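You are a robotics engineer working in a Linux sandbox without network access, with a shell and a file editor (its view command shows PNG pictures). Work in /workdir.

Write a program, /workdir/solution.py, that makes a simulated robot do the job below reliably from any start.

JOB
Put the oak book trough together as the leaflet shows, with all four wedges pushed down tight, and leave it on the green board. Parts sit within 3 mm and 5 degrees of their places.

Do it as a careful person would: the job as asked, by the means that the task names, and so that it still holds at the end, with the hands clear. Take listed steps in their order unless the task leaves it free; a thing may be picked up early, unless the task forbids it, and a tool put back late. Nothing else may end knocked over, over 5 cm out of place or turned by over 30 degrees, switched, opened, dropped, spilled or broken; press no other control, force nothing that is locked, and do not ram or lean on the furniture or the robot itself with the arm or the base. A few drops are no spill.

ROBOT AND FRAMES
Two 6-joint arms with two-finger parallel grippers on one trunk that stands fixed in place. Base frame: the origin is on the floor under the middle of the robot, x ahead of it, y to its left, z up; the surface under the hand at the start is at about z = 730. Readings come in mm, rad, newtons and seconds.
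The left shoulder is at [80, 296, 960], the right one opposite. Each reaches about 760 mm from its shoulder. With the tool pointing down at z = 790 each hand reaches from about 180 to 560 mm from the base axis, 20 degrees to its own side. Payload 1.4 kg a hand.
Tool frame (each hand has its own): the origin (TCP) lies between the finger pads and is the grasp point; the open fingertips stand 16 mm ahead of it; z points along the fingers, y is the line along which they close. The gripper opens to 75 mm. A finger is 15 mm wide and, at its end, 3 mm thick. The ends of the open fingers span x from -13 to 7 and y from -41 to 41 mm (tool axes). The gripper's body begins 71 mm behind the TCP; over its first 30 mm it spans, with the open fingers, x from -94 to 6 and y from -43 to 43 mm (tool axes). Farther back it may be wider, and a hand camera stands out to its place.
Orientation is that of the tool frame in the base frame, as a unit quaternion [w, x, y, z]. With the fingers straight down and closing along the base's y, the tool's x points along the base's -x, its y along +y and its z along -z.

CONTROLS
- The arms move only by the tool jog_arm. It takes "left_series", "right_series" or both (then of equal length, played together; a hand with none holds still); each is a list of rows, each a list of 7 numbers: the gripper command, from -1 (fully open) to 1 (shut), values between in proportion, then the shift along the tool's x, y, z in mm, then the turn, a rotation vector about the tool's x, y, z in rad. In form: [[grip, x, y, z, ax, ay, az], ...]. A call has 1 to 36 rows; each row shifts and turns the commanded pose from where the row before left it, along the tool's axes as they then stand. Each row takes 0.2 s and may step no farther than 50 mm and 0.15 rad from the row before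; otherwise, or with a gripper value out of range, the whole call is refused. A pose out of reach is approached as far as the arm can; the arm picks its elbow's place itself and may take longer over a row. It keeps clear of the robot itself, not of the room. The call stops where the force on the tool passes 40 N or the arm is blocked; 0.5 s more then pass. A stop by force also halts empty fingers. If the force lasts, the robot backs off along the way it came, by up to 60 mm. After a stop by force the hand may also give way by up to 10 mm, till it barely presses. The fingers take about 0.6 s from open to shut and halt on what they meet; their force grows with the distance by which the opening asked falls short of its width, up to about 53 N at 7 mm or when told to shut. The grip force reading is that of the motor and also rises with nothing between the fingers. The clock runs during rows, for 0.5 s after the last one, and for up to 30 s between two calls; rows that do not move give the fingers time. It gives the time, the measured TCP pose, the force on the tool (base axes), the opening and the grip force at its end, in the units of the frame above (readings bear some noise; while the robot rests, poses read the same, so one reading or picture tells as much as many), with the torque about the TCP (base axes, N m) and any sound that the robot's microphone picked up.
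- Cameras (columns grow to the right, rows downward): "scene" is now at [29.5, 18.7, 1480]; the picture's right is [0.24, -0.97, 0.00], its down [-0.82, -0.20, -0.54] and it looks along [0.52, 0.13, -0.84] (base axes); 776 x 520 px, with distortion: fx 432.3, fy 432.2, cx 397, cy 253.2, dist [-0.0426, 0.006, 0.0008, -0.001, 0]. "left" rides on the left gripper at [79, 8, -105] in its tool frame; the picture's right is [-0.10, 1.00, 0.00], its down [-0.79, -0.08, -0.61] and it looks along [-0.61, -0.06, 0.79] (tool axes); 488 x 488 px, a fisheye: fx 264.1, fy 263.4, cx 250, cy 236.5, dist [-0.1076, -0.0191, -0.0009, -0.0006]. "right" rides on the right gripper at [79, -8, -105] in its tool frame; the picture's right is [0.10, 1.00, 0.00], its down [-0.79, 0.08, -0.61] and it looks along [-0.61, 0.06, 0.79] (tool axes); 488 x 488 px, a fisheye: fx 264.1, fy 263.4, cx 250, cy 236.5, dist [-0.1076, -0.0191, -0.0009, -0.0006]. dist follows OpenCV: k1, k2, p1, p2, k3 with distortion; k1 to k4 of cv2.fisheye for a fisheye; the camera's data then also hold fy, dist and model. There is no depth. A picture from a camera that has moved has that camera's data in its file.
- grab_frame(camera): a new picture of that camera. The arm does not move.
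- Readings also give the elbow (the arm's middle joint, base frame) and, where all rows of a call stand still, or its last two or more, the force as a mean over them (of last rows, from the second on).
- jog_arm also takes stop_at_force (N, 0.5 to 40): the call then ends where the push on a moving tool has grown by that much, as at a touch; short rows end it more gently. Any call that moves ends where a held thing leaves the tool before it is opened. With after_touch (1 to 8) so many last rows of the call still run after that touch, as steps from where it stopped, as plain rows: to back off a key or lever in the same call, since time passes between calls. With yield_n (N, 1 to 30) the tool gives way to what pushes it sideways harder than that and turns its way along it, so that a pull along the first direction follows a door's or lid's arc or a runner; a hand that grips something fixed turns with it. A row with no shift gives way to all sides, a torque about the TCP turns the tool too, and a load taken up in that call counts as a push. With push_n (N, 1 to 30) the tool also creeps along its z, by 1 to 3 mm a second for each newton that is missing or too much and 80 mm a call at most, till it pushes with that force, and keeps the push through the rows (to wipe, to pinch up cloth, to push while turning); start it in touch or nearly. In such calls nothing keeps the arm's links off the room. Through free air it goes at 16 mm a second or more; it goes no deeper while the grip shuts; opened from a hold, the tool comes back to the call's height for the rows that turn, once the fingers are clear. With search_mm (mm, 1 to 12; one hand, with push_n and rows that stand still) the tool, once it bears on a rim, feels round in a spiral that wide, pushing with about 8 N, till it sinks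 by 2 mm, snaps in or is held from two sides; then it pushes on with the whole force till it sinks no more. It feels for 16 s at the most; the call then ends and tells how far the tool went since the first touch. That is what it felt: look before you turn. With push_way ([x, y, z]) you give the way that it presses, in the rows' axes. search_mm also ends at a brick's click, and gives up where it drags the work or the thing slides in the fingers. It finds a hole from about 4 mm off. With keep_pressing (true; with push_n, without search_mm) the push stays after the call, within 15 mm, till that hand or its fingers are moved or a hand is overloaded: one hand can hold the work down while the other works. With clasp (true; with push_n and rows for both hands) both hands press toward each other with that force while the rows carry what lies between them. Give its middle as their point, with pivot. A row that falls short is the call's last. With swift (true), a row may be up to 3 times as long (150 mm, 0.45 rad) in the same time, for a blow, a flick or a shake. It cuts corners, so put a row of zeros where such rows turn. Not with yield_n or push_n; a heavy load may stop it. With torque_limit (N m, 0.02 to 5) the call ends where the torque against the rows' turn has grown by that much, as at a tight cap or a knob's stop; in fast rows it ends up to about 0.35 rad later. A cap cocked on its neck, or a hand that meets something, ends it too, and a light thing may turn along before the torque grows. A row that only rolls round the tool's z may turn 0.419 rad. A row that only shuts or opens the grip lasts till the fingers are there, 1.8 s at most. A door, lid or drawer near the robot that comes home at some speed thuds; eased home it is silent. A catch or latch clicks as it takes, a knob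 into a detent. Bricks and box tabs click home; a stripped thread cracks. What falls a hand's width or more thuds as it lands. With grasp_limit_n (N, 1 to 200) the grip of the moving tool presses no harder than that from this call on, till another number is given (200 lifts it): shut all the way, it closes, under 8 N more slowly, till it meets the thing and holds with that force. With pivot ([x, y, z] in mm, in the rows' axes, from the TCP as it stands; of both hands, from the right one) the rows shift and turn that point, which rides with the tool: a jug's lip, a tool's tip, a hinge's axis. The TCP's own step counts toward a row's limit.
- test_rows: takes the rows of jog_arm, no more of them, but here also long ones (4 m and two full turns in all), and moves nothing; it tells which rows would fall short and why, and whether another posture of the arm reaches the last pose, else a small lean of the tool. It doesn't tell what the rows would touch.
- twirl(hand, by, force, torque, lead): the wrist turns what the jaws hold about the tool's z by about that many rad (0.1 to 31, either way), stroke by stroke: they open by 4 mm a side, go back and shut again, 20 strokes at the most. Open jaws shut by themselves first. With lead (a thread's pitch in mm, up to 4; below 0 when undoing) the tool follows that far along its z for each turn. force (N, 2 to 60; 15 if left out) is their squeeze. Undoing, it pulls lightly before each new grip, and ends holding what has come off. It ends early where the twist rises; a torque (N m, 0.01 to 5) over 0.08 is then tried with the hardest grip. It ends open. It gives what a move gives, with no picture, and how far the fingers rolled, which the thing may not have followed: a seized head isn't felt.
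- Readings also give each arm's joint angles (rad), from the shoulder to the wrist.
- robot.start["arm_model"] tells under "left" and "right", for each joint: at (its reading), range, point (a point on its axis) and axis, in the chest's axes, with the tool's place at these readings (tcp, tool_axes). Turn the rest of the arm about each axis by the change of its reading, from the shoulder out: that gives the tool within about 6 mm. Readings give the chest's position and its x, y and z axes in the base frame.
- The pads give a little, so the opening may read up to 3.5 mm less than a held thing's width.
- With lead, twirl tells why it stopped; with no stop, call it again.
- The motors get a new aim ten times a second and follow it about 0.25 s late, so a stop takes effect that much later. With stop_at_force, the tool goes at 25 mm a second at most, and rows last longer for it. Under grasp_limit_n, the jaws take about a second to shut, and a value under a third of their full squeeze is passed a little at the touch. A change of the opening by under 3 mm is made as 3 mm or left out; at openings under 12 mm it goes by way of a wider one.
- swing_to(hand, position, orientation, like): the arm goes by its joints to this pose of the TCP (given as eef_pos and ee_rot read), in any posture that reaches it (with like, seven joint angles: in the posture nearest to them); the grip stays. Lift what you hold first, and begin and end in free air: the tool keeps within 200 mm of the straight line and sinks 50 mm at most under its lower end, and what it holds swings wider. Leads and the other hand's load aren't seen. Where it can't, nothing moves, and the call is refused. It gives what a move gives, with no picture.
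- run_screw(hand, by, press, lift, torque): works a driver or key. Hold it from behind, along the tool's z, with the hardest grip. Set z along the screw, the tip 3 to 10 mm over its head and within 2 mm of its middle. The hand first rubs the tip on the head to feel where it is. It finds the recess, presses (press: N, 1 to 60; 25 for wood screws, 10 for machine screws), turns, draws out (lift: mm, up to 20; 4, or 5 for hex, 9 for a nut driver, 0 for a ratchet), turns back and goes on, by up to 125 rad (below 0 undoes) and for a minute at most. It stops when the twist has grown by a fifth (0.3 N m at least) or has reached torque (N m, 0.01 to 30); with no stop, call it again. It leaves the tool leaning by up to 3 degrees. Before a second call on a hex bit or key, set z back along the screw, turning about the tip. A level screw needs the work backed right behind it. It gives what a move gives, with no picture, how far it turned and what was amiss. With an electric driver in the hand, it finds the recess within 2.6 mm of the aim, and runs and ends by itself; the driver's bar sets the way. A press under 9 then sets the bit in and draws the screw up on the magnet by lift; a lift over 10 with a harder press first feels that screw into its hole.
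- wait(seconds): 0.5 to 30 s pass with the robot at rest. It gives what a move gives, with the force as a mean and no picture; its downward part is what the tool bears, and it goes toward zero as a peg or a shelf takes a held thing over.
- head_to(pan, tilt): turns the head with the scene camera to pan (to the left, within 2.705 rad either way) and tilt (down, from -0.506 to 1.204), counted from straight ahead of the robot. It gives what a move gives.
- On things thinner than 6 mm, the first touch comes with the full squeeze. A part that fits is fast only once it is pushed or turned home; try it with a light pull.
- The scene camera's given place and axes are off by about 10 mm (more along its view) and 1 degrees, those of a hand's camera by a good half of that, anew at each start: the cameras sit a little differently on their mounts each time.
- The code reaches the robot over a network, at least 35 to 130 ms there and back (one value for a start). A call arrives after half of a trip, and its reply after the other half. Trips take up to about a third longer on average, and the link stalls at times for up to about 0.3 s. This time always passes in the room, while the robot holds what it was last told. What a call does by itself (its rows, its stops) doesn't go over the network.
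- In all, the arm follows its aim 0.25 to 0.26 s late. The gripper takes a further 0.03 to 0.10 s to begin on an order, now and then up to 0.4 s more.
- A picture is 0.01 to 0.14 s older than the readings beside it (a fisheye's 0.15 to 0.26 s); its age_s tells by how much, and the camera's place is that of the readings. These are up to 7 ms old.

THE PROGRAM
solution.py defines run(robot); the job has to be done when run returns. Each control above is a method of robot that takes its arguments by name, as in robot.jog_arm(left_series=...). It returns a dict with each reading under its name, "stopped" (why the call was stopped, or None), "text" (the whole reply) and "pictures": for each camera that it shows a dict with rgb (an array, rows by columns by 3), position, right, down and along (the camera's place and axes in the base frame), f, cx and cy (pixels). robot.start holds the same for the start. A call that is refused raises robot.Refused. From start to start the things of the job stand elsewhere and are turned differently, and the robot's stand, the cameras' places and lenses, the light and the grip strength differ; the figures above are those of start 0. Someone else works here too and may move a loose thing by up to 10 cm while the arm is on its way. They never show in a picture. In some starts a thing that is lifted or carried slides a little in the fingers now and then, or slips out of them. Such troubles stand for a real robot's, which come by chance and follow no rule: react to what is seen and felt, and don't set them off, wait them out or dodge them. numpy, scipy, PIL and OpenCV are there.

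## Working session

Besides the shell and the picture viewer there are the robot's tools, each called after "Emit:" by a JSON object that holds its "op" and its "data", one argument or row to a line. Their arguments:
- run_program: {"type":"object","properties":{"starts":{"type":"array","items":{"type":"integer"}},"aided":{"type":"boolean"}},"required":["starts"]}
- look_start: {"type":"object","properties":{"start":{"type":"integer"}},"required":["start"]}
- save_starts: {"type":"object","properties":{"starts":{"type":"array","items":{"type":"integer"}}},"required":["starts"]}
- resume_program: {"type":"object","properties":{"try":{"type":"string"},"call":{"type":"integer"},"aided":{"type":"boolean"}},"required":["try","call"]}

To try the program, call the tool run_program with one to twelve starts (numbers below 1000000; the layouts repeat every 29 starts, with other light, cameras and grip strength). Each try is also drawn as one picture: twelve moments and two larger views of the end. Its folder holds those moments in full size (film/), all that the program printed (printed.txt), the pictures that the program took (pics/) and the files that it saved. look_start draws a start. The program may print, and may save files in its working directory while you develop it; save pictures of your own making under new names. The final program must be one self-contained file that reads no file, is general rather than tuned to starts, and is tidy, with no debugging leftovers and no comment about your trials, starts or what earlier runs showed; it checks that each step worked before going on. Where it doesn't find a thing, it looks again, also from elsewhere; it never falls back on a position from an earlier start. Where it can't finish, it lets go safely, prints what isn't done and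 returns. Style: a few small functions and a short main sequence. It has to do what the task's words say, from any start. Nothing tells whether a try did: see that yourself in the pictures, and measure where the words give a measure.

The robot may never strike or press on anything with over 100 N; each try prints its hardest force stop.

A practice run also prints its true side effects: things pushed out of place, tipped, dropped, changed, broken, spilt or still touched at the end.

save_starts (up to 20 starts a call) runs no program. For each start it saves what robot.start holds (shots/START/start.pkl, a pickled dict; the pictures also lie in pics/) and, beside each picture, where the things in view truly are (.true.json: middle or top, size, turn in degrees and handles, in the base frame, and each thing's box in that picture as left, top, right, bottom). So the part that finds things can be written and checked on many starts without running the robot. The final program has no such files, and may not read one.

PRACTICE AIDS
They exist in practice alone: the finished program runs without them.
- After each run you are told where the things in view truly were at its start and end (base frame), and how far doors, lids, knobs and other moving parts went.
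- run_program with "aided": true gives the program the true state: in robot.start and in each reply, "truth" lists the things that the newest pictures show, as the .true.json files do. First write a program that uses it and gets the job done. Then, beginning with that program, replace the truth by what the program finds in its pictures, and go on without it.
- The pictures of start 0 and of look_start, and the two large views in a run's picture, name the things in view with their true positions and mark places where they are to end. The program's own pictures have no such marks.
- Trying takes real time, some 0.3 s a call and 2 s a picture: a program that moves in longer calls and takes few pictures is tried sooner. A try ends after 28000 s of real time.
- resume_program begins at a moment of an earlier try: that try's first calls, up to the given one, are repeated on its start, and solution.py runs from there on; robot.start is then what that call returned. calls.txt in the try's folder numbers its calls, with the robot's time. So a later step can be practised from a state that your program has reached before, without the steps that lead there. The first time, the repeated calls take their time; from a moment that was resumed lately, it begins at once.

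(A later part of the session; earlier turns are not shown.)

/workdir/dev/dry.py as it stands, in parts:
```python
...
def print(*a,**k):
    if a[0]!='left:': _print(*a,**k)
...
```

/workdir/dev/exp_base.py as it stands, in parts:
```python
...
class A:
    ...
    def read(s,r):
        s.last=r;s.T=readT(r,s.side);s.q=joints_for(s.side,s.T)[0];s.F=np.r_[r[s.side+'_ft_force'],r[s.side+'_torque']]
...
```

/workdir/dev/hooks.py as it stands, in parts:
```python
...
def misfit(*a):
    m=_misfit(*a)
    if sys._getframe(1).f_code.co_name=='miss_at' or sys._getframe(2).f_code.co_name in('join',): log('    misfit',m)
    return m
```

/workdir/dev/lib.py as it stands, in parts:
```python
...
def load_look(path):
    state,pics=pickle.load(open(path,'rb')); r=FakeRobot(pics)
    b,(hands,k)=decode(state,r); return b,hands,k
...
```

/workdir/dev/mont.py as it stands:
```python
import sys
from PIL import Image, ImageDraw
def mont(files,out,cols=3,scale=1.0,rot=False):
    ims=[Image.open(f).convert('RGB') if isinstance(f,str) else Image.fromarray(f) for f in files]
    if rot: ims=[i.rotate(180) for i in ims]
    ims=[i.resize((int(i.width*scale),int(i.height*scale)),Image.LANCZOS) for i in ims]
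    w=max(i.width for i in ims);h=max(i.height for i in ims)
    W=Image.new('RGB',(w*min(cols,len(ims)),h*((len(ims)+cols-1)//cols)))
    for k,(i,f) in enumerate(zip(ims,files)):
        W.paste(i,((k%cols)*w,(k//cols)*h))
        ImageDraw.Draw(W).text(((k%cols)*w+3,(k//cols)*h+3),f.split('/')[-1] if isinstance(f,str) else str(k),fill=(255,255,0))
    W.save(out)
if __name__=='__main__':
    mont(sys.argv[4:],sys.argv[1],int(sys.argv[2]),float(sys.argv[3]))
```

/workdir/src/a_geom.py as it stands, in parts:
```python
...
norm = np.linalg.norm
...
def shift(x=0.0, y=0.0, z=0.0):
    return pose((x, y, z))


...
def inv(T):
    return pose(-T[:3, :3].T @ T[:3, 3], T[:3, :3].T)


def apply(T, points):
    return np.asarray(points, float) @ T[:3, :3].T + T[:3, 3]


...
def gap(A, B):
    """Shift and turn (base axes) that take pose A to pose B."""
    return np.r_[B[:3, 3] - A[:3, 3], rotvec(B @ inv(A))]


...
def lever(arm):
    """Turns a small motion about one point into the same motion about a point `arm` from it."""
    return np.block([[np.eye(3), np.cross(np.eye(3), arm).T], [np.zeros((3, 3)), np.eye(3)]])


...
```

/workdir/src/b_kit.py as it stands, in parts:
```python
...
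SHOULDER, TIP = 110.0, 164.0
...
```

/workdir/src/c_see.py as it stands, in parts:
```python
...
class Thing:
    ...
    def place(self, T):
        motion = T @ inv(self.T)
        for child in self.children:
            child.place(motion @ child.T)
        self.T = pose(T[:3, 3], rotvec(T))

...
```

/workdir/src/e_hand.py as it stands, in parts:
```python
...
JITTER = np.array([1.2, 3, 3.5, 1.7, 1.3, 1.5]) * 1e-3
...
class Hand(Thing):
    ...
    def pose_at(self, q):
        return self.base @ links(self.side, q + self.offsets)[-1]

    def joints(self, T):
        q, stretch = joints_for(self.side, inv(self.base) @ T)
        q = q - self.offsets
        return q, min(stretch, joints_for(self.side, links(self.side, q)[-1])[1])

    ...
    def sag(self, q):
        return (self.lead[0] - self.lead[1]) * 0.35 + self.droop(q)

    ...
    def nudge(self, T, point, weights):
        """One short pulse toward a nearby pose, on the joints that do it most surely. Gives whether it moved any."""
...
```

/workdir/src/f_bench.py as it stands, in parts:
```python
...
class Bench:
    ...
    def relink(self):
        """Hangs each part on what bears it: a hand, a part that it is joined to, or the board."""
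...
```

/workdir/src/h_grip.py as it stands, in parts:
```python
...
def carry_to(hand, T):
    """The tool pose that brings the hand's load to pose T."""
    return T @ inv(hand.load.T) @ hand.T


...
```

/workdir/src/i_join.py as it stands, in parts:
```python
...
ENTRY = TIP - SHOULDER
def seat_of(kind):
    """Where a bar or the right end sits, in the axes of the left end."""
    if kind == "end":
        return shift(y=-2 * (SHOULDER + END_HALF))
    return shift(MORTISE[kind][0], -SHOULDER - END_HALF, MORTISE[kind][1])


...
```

```bash
cd /workdir; cp -r src /tmp/src_027; cat > /tmp/e.py <<'E'
exec(open('/workdir/dev/lib.py').read())
rng=np.random.default_rng(0)
def sim(run,n,name,axw,seq,N=25):
    b,hands,k=load_look('/workdir/runs/%s/k%03d.pkl'%(run,n)); R=b.right; part=R.load; b.relink()
    def target(d): return b.ends[0].T@seat_of(name)@shift(y=d-ENTRY)
    def setq(q): R.q=q; R.place(R.pose_at(q))
    trace=[]
    def play(path):
        step=(path[-1]-R.sag(R.q)-R.q)/1.1; step[np.abs(step)<1e-6]=0
        made=step*(1+0.3*rng.standard_normal(6))+np.sign(step)*JITTER*rng.standard_normal(6)
        made[made*step<0]=0
        setq(R.q+made); trace.append(misfit(part,target(0),(0,TIP,0)))
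    R.play=play
    def aim(d,tries,w):
        T=carry_to(R,target(d)); tip=apply(inv(R.T),apply(part.T,(0,TIP,0))); ax=part.T[:3,1]
        W=np.diag([1.]*3+[22]*3); W[:3,:3]-=(1-w)*np.outer(ax,ax)
        for _ in range(tries):
            p=apply(R.T,tip)
            if norm(W@lever(p-R.at)@gap(R.T,T))<0.72 or not R.nudge(T,p,W): break
    res=[]
    for i in range(N):
        setq(R.joints(carry_to(R,target(-10)@shift(*rng.normal(0,(3,2,4)))))[0]); trace.clear()
        for _ in range(4):
            aim(-2.5,6,axw)
            if (np.abs(misfit(part,target(-2.5),(0,TIP,0)))<(0.9,3,0.9,2,1.3,2)).all(): break
        n1=len(trace); a=misfit(part,target(0),(0,TIP,0)); trace.append(a); 
        for d,t,w in seq: aim(d,t,w)
        tr=np.array(trace[n1:]); j=np.argmax(tr[:,1]>0.3) if (tr[:,1]>0.3).any() else -1
        if j>0: f=(0.3-tr[j-1,1])/(tr[j,1]-tr[j-1,1]); m=tr[j-1]+f*(tr[j]-tr[j-1])
        else: m=tr[j]
        res.append([n1,len(tr)-1,a[1],a[5],tr[-1,1],tr[-1,5],max(abs(m[0]),abs(m[2])),tr[-1,1]>1.0 and max(abs(m[0]),abs(m[2]))<1.5])
    return np.mean(res,0).round(2)
for axw,seq in ((0.4,[(-.5,3,.4),(3,2,.4),(7,2,.4)]),(0.4,[(-.5,3,.4),(3,2,.4),(7,2,.4),(10,2,.4)]),(0.7,[(0,2,.4),(4,2,.4),(8,2,.4)]),(0.7,[(0,2,.7),(3,2,.7),(6,1,.7)]),(1,[(1,2,.5),(6,2,.5)]),(.6,[(0,2,.6),(4,2,.6),(8,1,.6)])):
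    print(axw,seq)
    for c in (('027_start6',12,'shelf'),('027_start14',115,'rail'),('027_start4',12,'shelf')): print('   ',c,sim(*c,axw,seq))
E
time python3 /tmp/e.py
```

```text
0.4 [(-0.5, 3, 0.4), (3, 2, 0.4), (7, 2, 0.4)]
    ('027_start6', 12, 'shelf') [ 4.72  6.2  -5.83 -0.78  1.26 -2.11  1.21  0.4 ]
    ('027_start14', 115, 'rail') [ 4.64  6.04 -6.03 -0.83  1.09 -2.04  1.13  0.56]
    ('027_start4', 12, 'shelf') [ 3.88  5.68 -3.36 -0.38  5.59 -0.92  0.61  0.96]
0.4 [(-0.5, 3, 0.4), (3, 2, 0.4), (7, 2, 0.4), (10, 2, 0.4)]
    ('027_start6', 12, 'shelf') [ 4.28  8.04 -5.35 -0.43  4.33 -2.16  0.94  0.92]
    ('027_start14', 115, 'rail') [ 4.56  7.96 -6.33 -0.73  4.05 -2.56  1.1   0.84]
    ('027_start4', 12, 'shelf') [ 3.44  8.24 -3.58 -0.65  8.3  -1.27  0.77  0.92]
0.7 [(0, 2, 0.4), (4, 2, 0.4), (8, 2, 0.4)]
    ('027_start6', 12, 'shelf') [ 4.12  4.72 -3.56 -0.94  2.59 -1.95  1.22  0.6 ]
    ('027_start14', 115, 'rail') [ 4.68  4.36 -3.85 -1.25  1.99 -2.34  0.95  0.92]
    ('027_start4', 12, 'shelf') [ 3.28  5.64 -2.87 -0.19  6.39 -0.89  0.7   0.92]
0.7 [(0, 2, 0.7), (3, 2, 0.7), (6, 1, 0.7)]
    ('027_start6', 12, 'shelf') [ 4.04  4.96 -3.47 -0.99  3.53 -2.18  1.08  0.84]
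    ('027_start14', 115, 'rail') [ 5.    4.96 -3.9  -1.36  3.63 -2.65  1.3   0.6 ]
    ('027_start4', 12, 'shelf') [ 3.36  4.76 -2.68 -0.63  5.04 -1.01  0.61  0.96]
1 [(1, 2, 0.5), (6, 2, 0.5)]
    ('027_start6', 12, 'shelf') [ 4.36  3.92 -3.   -0.8   2.18 -1.73  1.11  0.76]
    ('027_start14', 115, 'rail') [ 4.12  3.72 -3.02 -1.29  2.3  -2.    1.35  0.48]
    ('027_start4', 12, 'shelf') [ 3.32  3.96 -2.75 -0.22  5.14 -0.71  0.56  0.96]
0.6 [(0, 2, 0.6), (4, 2, 0.6), (8, 1, 0.6)]
    ('027_start6', 12, 'shelf') [ 5.    5.   -4.17 -1.33  4.41 -2.5   1.21  0.72]
    ('027_start14', 115, 'rail') [ 4.96  5.   -4.43 -1.38  3.87 -2.77  1.29  0.72]
    ('027_start4', 12, 'shelf') [ 3.4   4.88 -2.69 -0.56  6.64 -1.03  0.5   0.96]
real	0m43.390s
user	0m42.621s
sys	0m0.190s
```

```bash
cd /workdir && wc -l src/*.py dev/*.py && cat src/a_geom.py src/b_kit.py
```

```text
  132 src/a_geom.py
   54 src/b_kit.py
  207 src/c_see.py
   39 src/d_kin.py
  167 src/e_hand.py
  201 src/f_bench.py
  130 src/g_move.py
  141 src/h_grip.py
  109 src/i_join.py
  137 src/j_wedge.py
   70 src/z_main.py
   27 dev/base0.py
   60 dev/base1.py
    8 dev/build.py
   54 dev/calib.py
   20 dev/cam.py
   40 dev/dbg.py
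   78 dev/dry.py
   21 dev/exp_base.py
   16 dev/feeds.py
   61 dev/hooks.py
   12 dev/jl.py
   31 dev/kin.py
   23 dev/lib.py
   14 dev/mont.py
   14 dev/res.py
 1866 total
import functools
import itertools

import cv2
import numpy as np
from scipy.spatial import ConvexHull
from scipy.spatial.distance import cdist
from scipy.spatial.transform import Rotation

# ---------------------------------------------------------------- poses (4 x 4, mm)

X, Y, Z = np.eye(3)
norm = np.linalg.norm


def pose(at=(0, 0, 0), turn=(0, 0, 0)):
    """A pose from a position and a rotation vector (rad) or matrix."""
    T = np.eye(4)
    T[:3, :3] = turn if np.ndim(turn) == 2 else Rotation.from_rotvec(turn).as_matrix()
    T[:3, 3] = at
    return T


def shift(x=0.0, y=0.0, z=0.0):
    return pose((x, y, z))


def spin(axis, degrees):
    return pose(turn=axis * np.radians(degrees))


def inv(T):
    return pose(-T[:3, :3].T @ T[:3, 3], T[:3, :3].T)


def apply(T, points):
    return np.asarray(points, float) @ T[:3, :3].T + T[:3, 3]


def rotvec(T):
    return Rotation.from_matrix(T[:3, :3]).as_rotvec()


def gap(A, B):
    """Shift and turn (base axes) that take pose A to pose B."""
    return np.r_[B[:3, 3] - A[:3, 3], rotvec(B @ inv(A))]


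def moved(T, step):
    """Pose T shifted and turned about its own origin (base axes)."""
    return pose(T[:3, 3] + step[:3], pose(turn=step[3:])[:3, :3] @ T[:3, :3])


def lever(arm):
    """Turns a small motion about one point into the same motion about a point `arm` from it."""
    return np.block([[np.eye(3), np.cross(np.eye(3), arm).T], [np.zeros((3, 3)), np.eye(3)]])


def between(A, B, step):
    """Poses along the straight way from A to B, about `step` mm apart."""
    change = gap(A, B)
    count = int(max(norm(change[:3]), 300 * norm(change[3:])) / step) + 1
    return [moved(A, change * k / count) for k in range(1, count + 1)]


def heading(T):
    return np.degrees(np.arctan2(-T[0, 1], T[1, 1]))


# ---------------------------------------------------------------- shapes


def box(xs, ys, zs):
    return np.array(list(itertools.product(xs, ys, zs)), float)


def planes(corners):
    return np.unique(ConvexHull(corners).equations.round(6), axis=0)


def span(faces, origin, rays):
    """Where the rays enter and leave a convex body, in ray lengths."""
    slope = rays @ faces[:, :3].T
    slope[np.abs(slope) < 1e-9] = 1e-9
    t = -(faces[:, :3] @ origin + faces[:, 3]) / slope
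    return np.where(slope < 0, t, 0).max(1).clip(0), np.where(slope > 0, t, 1e9).min(1)


class Shape:
    """Convex solids less convex holes, with points sampled along their sharp edges."""

    def __init__(self, solids, holes=(), colour="oak", pitch=1.5):
        self.solids, self.holes = [planes(c) for c in solids], [planes(c) for c in holes]
        self.pieces, self.corners, self.colour, self.pitch = solids, np.vstack(solids), colour, pitch
        edges = [self.edges(c, 1) for c in solids] + [self.edges(c, -1) for c in holes]
        self.points, self.along, self.side_a, self.side_b = (np.vstack(e) for e in zip(*edges))

    def contains(self, points, margin=0.0):
        def within(bodies, grow):
            return sum(((points @ f[:, :3].T + f[:, 3] < grow).all(-1) for f in bodies), np.zeros(points.shape[:-1], bool))
        return within(self.solids, margin) & ~within(self.holes, -margin)

    def distance(self, points):
        return np.min([(points @ f[:, :3].T + f[:, 3]).max(1) for f in self.solids], axis=0)

    def edges(self, corners, sign):
        """Point, direction and both face normals along the outer edges that this piece makes."""
        faces, rows = planes(corners), []
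        on = np.abs(corners @ faces[:, :3].T + faces[:, 3]) < 1e-3
        for i, j in itertools.combinations(range(len(corners)), 2):
            shared = faces[on[i] & on[j], :3] * sign
            if len(shared) == 2:
                length = norm(corners[j] - corners[i])
                along, n = (corners[j] - corners[i]) / length, int(length / self.pitch)
                for k in range(n):
                    p = corners[i] + along * length * (k + 0.5) / n
                    rows += [(p, along, shared[0] * s, shared[1] * t) for s, t in ([(1, 1)] if sign > 0 else [(1, -1), (-1, 1)])]
        p, along, a, b = (np.array(c) for c in zip(*rows))
        probes = [self.contains(p + 0.05 * (a * s + b * t)) for s, t in ((-1, -1), (1, -0.9), (-0.9, 1), (1, 1))]
        keep = probes[0] & ~probes[1] & ~probes[2] & ~probes[3]
        return p[keep], along[keep], a[keep], b[keep]

    def first_hit(self, origin, rays):
        """How far along each ray (in ray lengths) the shape begins."""
        first = np.full(len(rays), np.inf)
        holes = [span(f, origin, rays) for f in self.holes]
        for faces in self.solids:
            near, far = span(faces, origin, rays)
            for enter, leave in holes:
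                near = np.where((enter <= near + 1e-4) & (leave > near) & (leave > enter), leave + 1e-4, near)
            first = np.where(near < far, np.minimum(first, near), first)
        return first


# ---------------------------------------------------------------- the kit
# Part axes, as in the finished trough: x to the back, y to the left, z up.

BOARD_Z = 740.0
SHOULDER, TIP = 110.0, 164.0
END_HALF = 9.0
SLOT_Y, SLOT_HALF = (126.2, 142.7), 4.2
MORTISE = {"shelf": (-21.0, 39.2), "rail": (45.2, 105.7)}
TENON = {"shelf": (16.0, 9.0), "rail": (9.0, 12.0)}
BODY = {"shelf": (29.0, 9.0), "rail": (9.0, 22.0)}
WEDGE_LENGTH = 64.0
WEIGHT = {"shelf": 2.0, "rail": 1.5, "end": 1.8, "block": 1.1, "wedge": 0.05}


def bar_shape(kind):
    (w, h), (a, b) = BODY[kind], TENON[kind]
    tenons = np.vstack([box((-a, a), (1.5 - TIP, TIP - 1.5), (-b, b)), box((1.5 - a, a - 1.5), (-TIP, TIP), (1.5 - b, b - 1.5))])
    slots = [box((-SLOT_HALF, SLOT_HALF), np.multiply(SLOT_Y, s), (-b, b)) for s in (1, -1)]
    return Shape([box((-w, w), (-SHOULDER, SHOULDER), (-h, h)), tenons], slots)


def end_shape():
    faces = (-END_HALF, END_HALF)
    outline = [(x, y, z) for x, z in ((-70, 0), (70, 0), (70, 125), (60, 135), (0, 135), (-70, 70)) for y in faces]
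    holes = [np.vstack([box((-40, 40), faces, [0]), box((-40, 25), faces, [11.3])])]
    for kind, (x, z) in MORTISE.items():
        a, b = np.add(TENON[kind], 0.6)
        holes.append(box((x - a, x + a), faces, (z - b, z + b)))
    return Shape([np.array(outline, float)], holes)


SHAPES = {
    "board": Shape([box((-165, 165), (-380, 380), (-1, 0))], colour="green", pitch=4),
    "shelf": bar_shape("shelf"),
    "rail": bar_shape("rail"),
    "end": end_shape(),
    "block": Shape([box((-85, 85), (-22, 22), (0, 30))], colour="pale"),
    "wedge": Shape([np.vstack([box((-x, x), (-y, y), [z]) for x, y, z in
                               ((3, 4.1, 0), (3.8, 4.85, 0.8), (3.8, 8.35, 63.2), (3, 7.6, WEDGE_LENGTH))])], colour="dark", pitch=1),
}


def finger_shape(sign):
    levels = [box((back, 7), (0, sign * thick), [z]) for z, back, thick in
              ((15, -6, 1.3), (-5, -22.5, 4.8), (-14, -28, 6.5), (-37, -43, 16), (-51.5, -57, 22), (-64, -57, 22))]
    return Shape([np.vstack(pair) for pair in zip(levels, levels[1:])], colour="grey")


FINGERS = {sign: finger_shape(sign) for sign in (1, -1)}
PALM = Shape([box((-94, 6), (-43, 43), (-101, -65))], pitch=10)
FINGER_POINTS = np.vstack([box(np.linspace(back, 7, int(-back / 12) + 2), (0, thick), [z]) for z, back, thick in
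                           ((16, -7, 3), (6, -15, 4), (-5, -24, 5), (-15, -33, 7), (-26, -44, 12), (-38, -58, 17), (-52, -98, 22))])
```

```bash
cd /workdir && cat src/c_see.py src/d_kin.py
```

```text
# ---------------------------------------------------------------- seeing

COARSE, FINE = (36, 24), (16, 10, 6, 4, 2.5, 2)


class Thing:
    """Something with a pose: a part, a hand or a camera. It moves with its parent."""

    def __init__(self, name, T, shape=None, parent=None):
        self.name, self.T, self.shape = name, T, shape
        self.parent, self.children = None, []
        self.found, self.in_view = 0.0, 0
        self.attach(parent, 0, 0)

    def attach(self, parent, mm, degrees, frame=None):
        """From now on it rides on the parent, and may stray by so much along and about the frame's axes."""
        if self.parent:
            self.parent.children.remove(self)
        if parent:
            parent.children.append(self)
        self.parent, self.slack = parent, np.r_[np.ones(3) * mm, np.ones(3) * np.radians(degrees)]
        self.pivot = np.eye(4) if frame is None else inv(self.T) @ frame

    def rest(self):
        self.attach(None, (1.5, 1.5, 0), (0, 0, 1), pose(self.at))

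    def freedom(self, scale=1.0):
        frame = self.T @ self.pivot
        return lever(self.at - frame[:3, 3]) @ np.kron(np.eye(2), frame[:3, :3]) * self.slack * scale

    def place(self, T):
        motion = T @ inv(self.T)
        for child in self.children:
            child.place(motion @ child.T)
        self.T = pose(T[:3, 3], rotvec(T))

    def lineage(self):
        return [self] + (self.parent.lineage() if self.parent else [])

    def family(self):
        return [self] + [t for child in self.children for t in child.family()]

    @property
    def at(self):
        return self.T[:3, 3]


def camera_pose(picture):
    T = pose(picture["position"], np.column_stack([picture[k] for k in ("right", "down", "along")]))
    return pose(T[:3, 3], rotvec(T))


class View:
    """A picture with its camera."""

    def __init__(self, picture, camera):
        self.lens, self.camera = picture, camera
        self.fisheye = picture["model"] == "fisheye"
        self.rgb = cv2.GaussianBlur(picture["rgb"].astype(np.float32), (0, 0), 0.6)
        if self.fisheye:
            grey = np.median(self.rgb[400:470, 215:285].reshape(-1, 3), axis=0) + 6
            self.rgb *= np.float32(grey[1] / grey) ** 0.8

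    def project(self, points):
        """Pixels of base-frame points, and whether they fall inside the picture."""
        x, y, z = np.moveaxis(apply(inv(self.camera.T), points), -1, 0)
        k, lens = self.lens["dist"], self.lens
        r = np.hypot(x, y) + 1e-9
        angle = np.arctan2(r, z)
        if self.fisheye:
            scale = angle * np.polyval([k[3], k[2], k[1], k[0], 1], angle ** 2) / r
            u, v = x * scale, y * scale
        else:
            x, y = x / np.maximum(z, 1), y / np.maximum(z, 1)
            r2 = x * x + y * y
            scale = np.polyval([k[4], k[1], k[0], 1], r2)
            u = x * scale + 2 * k[2] * x * y + k[3] * (r2 + 2 * x * x)
            v = y * scale + 2 * k[3] * x * y + k[2] * (r2 + 2 * y * y)
        u, v = lens["cx"] + lens["f"] * u, lens["cy"] + lens["fy"] * v
        rows, columns = self.rgb.shape[:2]
        inside = (angle < 1.03) & (u > 4) & (v > 4) & (u < columns - 5) & (v < rows - 5)
        return np.stack([u, v], -1), inside

    def sample(self, pixels):
        flat = pixels.reshape(len(pixels), -1, 2).astype(np.float32)
        return cv2.remap(self.rgb, flat, None, cv2.INTER_CUBIC, borderMode=cv2.BORDER_REPLICATE).reshape(pixels.shape[:-1] + (3,)).clip(0)


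def likeness(rgb, colour):
    """0 to 1: how well pixels go with a material."""
    red, green, blue = np.moveaxis(np.log(rgb + 6), -1, 0)

    def above(value, level, width):
        return 0.5 + 0.5 * np.tanh((value - level) / width)
    if colour == "green":
        return above(green - red, 0.07, 0.07)
    if colour == "oak":
        return above(red - green, 0.0, 0.07) * above(red - blue, 0.3, 0.15)
    if colour == "pale":
        return above(red - green, -0.04, 0.05) * above(red, 4.2, 0.3)
    if colour == "dark":
        return above(red - green, 0.1, 0.1) * above(-green, -4.5, 0.3)
    return above(-np.abs(red - blue), -0.3, 0.1) * above(-np.abs(red - green), -0.17, 0.06) * above(-green, -4.7, 0.3)


def visible_edges(view, thing, blockers):
    """Indices of the thing's edge points that the camera sees, and which of them lie on its outline."""
    shape, eye = thing.shape, apply(inv(thing.T), view.camera.at)
    to_eye = eye - shape.points
    distance = norm(to_eye, axis=1)
    a, b = ((side * to_eye).sum(1) / distance for side in (shape.side_a, shape.side_b))
    outline = (np.maximum(a, b) > 0.02) & (np.minimum(a, b) <= 0.02)
    crease = (np.minimum(a, b) > 0.2) & ((shape.side_a * shape.side_b).sum(1) < 0.5)
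    points = apply(thing.T, shape.points)
    length = shape.pitch * view.lens["f"] / distance * norm(np.cross(shape.along, to_eye), axis=1) / distance
    spaced = np.diff(np.floor(np.cumsum(length) / 3), prepend=-1) > 0
    index = np.flatnonzero((outline | crease) & spaced & view.project(points)[1])
    for T, blocker in blockers:
        local = inv(T)
        origin = apply(local, view.camera.at)
        index = index[blocker.first_hit(origin, apply(local, points[index]) - origin) > 1 - 0.6 / distance[index]]
    return index, outline[index]


def match_edges(view, thing, index, outline, reach):
    """For each edge point: where it is, its miss in pixels, the miss's change per mm, and a weight."""
    shape, R = thing.shape, thing.T[:3, :3]
    points = apply(thing.T, shape.points[index])
    pixels = view.project(points)[0]
    rate = np.stack([view.project(points + 0.1 * axis)[0] - pixels for axis in (X, Y, Z)], -1) / 0.1
    along = np.einsum("nij,nj->ni", rate, shape.along[index] @ R.T)
    along /= norm(along, axis=1, keepdims=True) + 1e-9
    out = along[:, ::-1] * [1, -1]
    bulge = np.einsum("nij,nj->ni", rate, (shape.side_a[index] + shape.side_b[index]) @ R.T)
    out *= np.where((out * bulge).sum(1) < 0, -1, 1)[:, None]
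    steps = np.arange(-reach - 2, reach + 2.1, 0.5)
    line = pixels[:, None] + steps[:, None] * out[:, None]
    profile = sum(view.sample(line + s * along[:, None]) for s in (-1.2, 0, 1.2)) / 3
    slope = norm(profile[:, 5:-3] - profile[:, 3:-5], axis=2)
    like = likeness(profile, shape.colour)
    inner, outer = like[:, :-8], like[:, 8:]
    fits = np.where(outline[:, None], inner * (1 - 0.8 * outer), 0.3 * np.minimum(inner, outer))
    contrast = slope / (norm(profile[:, 4:-4], axis=2) + 30)
    peak = np.zeros(slope.shape, bool)
    peak[:, 1:-1] = (slope[:, 1:-1] >= slope[:, :-2]) & (slope[:, 1:-1] > slope[:, 2:])
    quality = peak * fits * np.clip((contrast - 0.02) / 0.08, 0, 1)
    best = (quality * np.sqrt(contrast) * np.exp(-0.5 * (steps[4:-4] / (0.7 * reach)) ** 2)).argmax(1).clip(1, slope.shape[1] - 2)
    n = np.arange(len(best))
    left, mid, right = slope[n, best - 1], slope[n, best], slope[n, best + 1]
    miss = steps[4:-4][best] + 0.25 * (left - right) / np.minimum(left - 2 * mid + right, -1e-6)
    return points, miss.clip(-reach, reach), np.einsum("ni,nij->nj", out, rate), quality[n, best]


def edge_misses(views, things, freedom, blockers, reach):
    """The edge points' misses, how the free motions change them, their weights, and a count of hits for each thing."""
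    solid = [(t.T, t.shape) for t in [*things, *blockers]]
    rows, misses, weights, tally = [np.zeros((0, 6 * len(freedom)))], [[]], [[]], {t: np.zeros(2) for t in things}
    for view, thing in itertools.product(views, things):
        index, outline = visible_edges(view, thing, solid)
        if len(index):
            points, miss, rate, weight = match_edges(view, thing, index, outline, reach)
            tally[thing] += ((weight > 0.05) & (np.abs(miss) < 1.3) & outline).sum(), outline.sum()
            signs = {f: (f in thing.lineage()) - (f in view.camera.lineage()) for f in freedom}
            rows.append(np.hstack([s * np.hstack([rate, np.cross(points - f.at, rate)]) @ freedom[f] for f, s in signs.items()]))
            misses.append(miss)
            weights.append(weight)
    return np.vstack(rows), np.concatenate(misses), np.concatenate(weights), tally


def fit(views, things, freedom, blockers=(), reaches=FINE):
    """Moves the things in `freedom` till the edges agree with the pictures.

    Notes on each thing how much of its outline is in view and what share of that was found; gives the share over all."""
    free = list(freedom)
    total = np.zeros(6 * len(free))
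    for reach in reaches:
        for _ in range(4):
            J, miss, weight, tally = edge_misses(views, things, freedom, blockers, reach)
            step = np.zeros(len(total))
            for scale in reach * np.array([0.8, 0.5, 0.35, 0.25]):
                w = weight / (1 + ((miss - J @ step) / scale) ** 2) ** 2 / (reach / 2) ** 2
                step = np.linalg.solve(J.T @ (J * w[:, None]) + np.eye(len(step)), J.T @ (w * miss) - total)
            total += step
            for f, change in zip(free, step.reshape(-1, 6)):
                f.place(moved(f.T, freedom[f] @ change))
            if np.abs(J @ step).max(initial=0) < reach / 4:
                break
    for thing, (found, seen) in tally.items():
        thing.found, thing.in_view = found / max(seen, 1), seen
    found, seen = sum(tally.values())
    return found / max(seen, 1)


def best_fit(views, things, thing, seeds, scale, blockers, enough=0.85):
    """Fits one thing from several first guesses and keeps the best."""
    results = []
    for seed in seeds:
        thing.place(seed)
        fit(views, things, {thing: thing.freedom(scale)}, blockers, COARSE)
        results.append((fit(views, things, {thing: thing.freedom(scale)}, blockers), thing.T))
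        if results[-1][0] > enough:
            break
    share, T = max(results, key=lambda r: r[0])
    thing.place(T)
    return share


# ---------------------------------------------------------------- the arms' geometry

SIDES = {"left": 1, "right": -1}
JOINTS = [0, 1, 3, 4, 5, 6]
LOW, HIGH = np.array([-2.58, -1.53, 0.035, -1.53, 0.035, -2.05]), np.array([3.01, 2.05, 3.05, 1.53, 3.1, 2.05])
UPPER_ARM, FOREARM, CRANK, WRIST = 264.0, np.hypot(60, 245), np.arctan2(60, 245), 74.0
WRIST_TO_TCP = np.array([44.0, 0.0, 166.3])


def tool(yaw=0.0, pitch=0.0):
    """Fingers down and closing along y; then swung forward by pitch and round by yaw (degrees)."""
    return spin(Z, yaw) @ spin(Y, 180 - pitch)


def links(side, q):
    """Poses of the elbow, the forearm's end, the wrist and the tool."""
    s = SIDES[side]
    elbow = pose((60, 300 * s, 960), -s * q[0] * Z) @ pose((20, 0, 0), q[1] * Y) @ shift(z=UPPER_ARM)
    forearm = elbow @ pose(turn=(q[2] - CRANK) * Y) @ shift(z=FOREARM)
    wrist = forearm @ pose(turn=(q[3] + CRANK) * Y) @ pose((0, 0, WRIST), s * (np.pi / 2 - q[4]) * X)
    return elbow, forearm, wrist, wrist @ pose(turn=-s * q[5] * Z) @ pose(WRIST_TO_TCP)


def joints_for(side, T):
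    """Joint angles for a tool pose, and how far they stay from the arm's limits (below 0: out of reach)."""
    s = SIDES[side]
    x, y, z = apply(T, -WRIST_TO_TCP) - (60, 300 * s, 960)
    azimuth = np.arctan2(y, x)
    R = pose(turn=-azimuth * Z)[:3, :3] @ T[:3, :3]
    pitch = np.arctan2(R[0, 2], R[2, 2]) % (2 * np.pi)
    ahead, up = np.hypot(x, y) - 20 - WRIST * np.sin(pitch), z - WRIST * np.cos(pitch)
    stretch = (ahead ** 2 + up ** 2 - UPPER_ARM ** 2 - FOREARM ** 2) / (2 * UPPER_ARM * FOREARM)
    bend = np.arccos(np.clip(stretch, -1, 1))
    shoulder = np.arctan2(ahead, up) - np.arctan2(FOREARM * np.sin(bend), UPPER_ARM + FOREARM * np.cos(bend))
    q = np.array([-s * azimuth, shoulder, bend + CRANK, pitch - shoulder - bend - CRANK,
                  np.arccos(-s * R[1, 2]), -s * np.arctan2(R[1, 0], R[1, 1])])
    return q, min((q - LOW).min(), (HIGH - q).min(), 0.98 - stretch)
```

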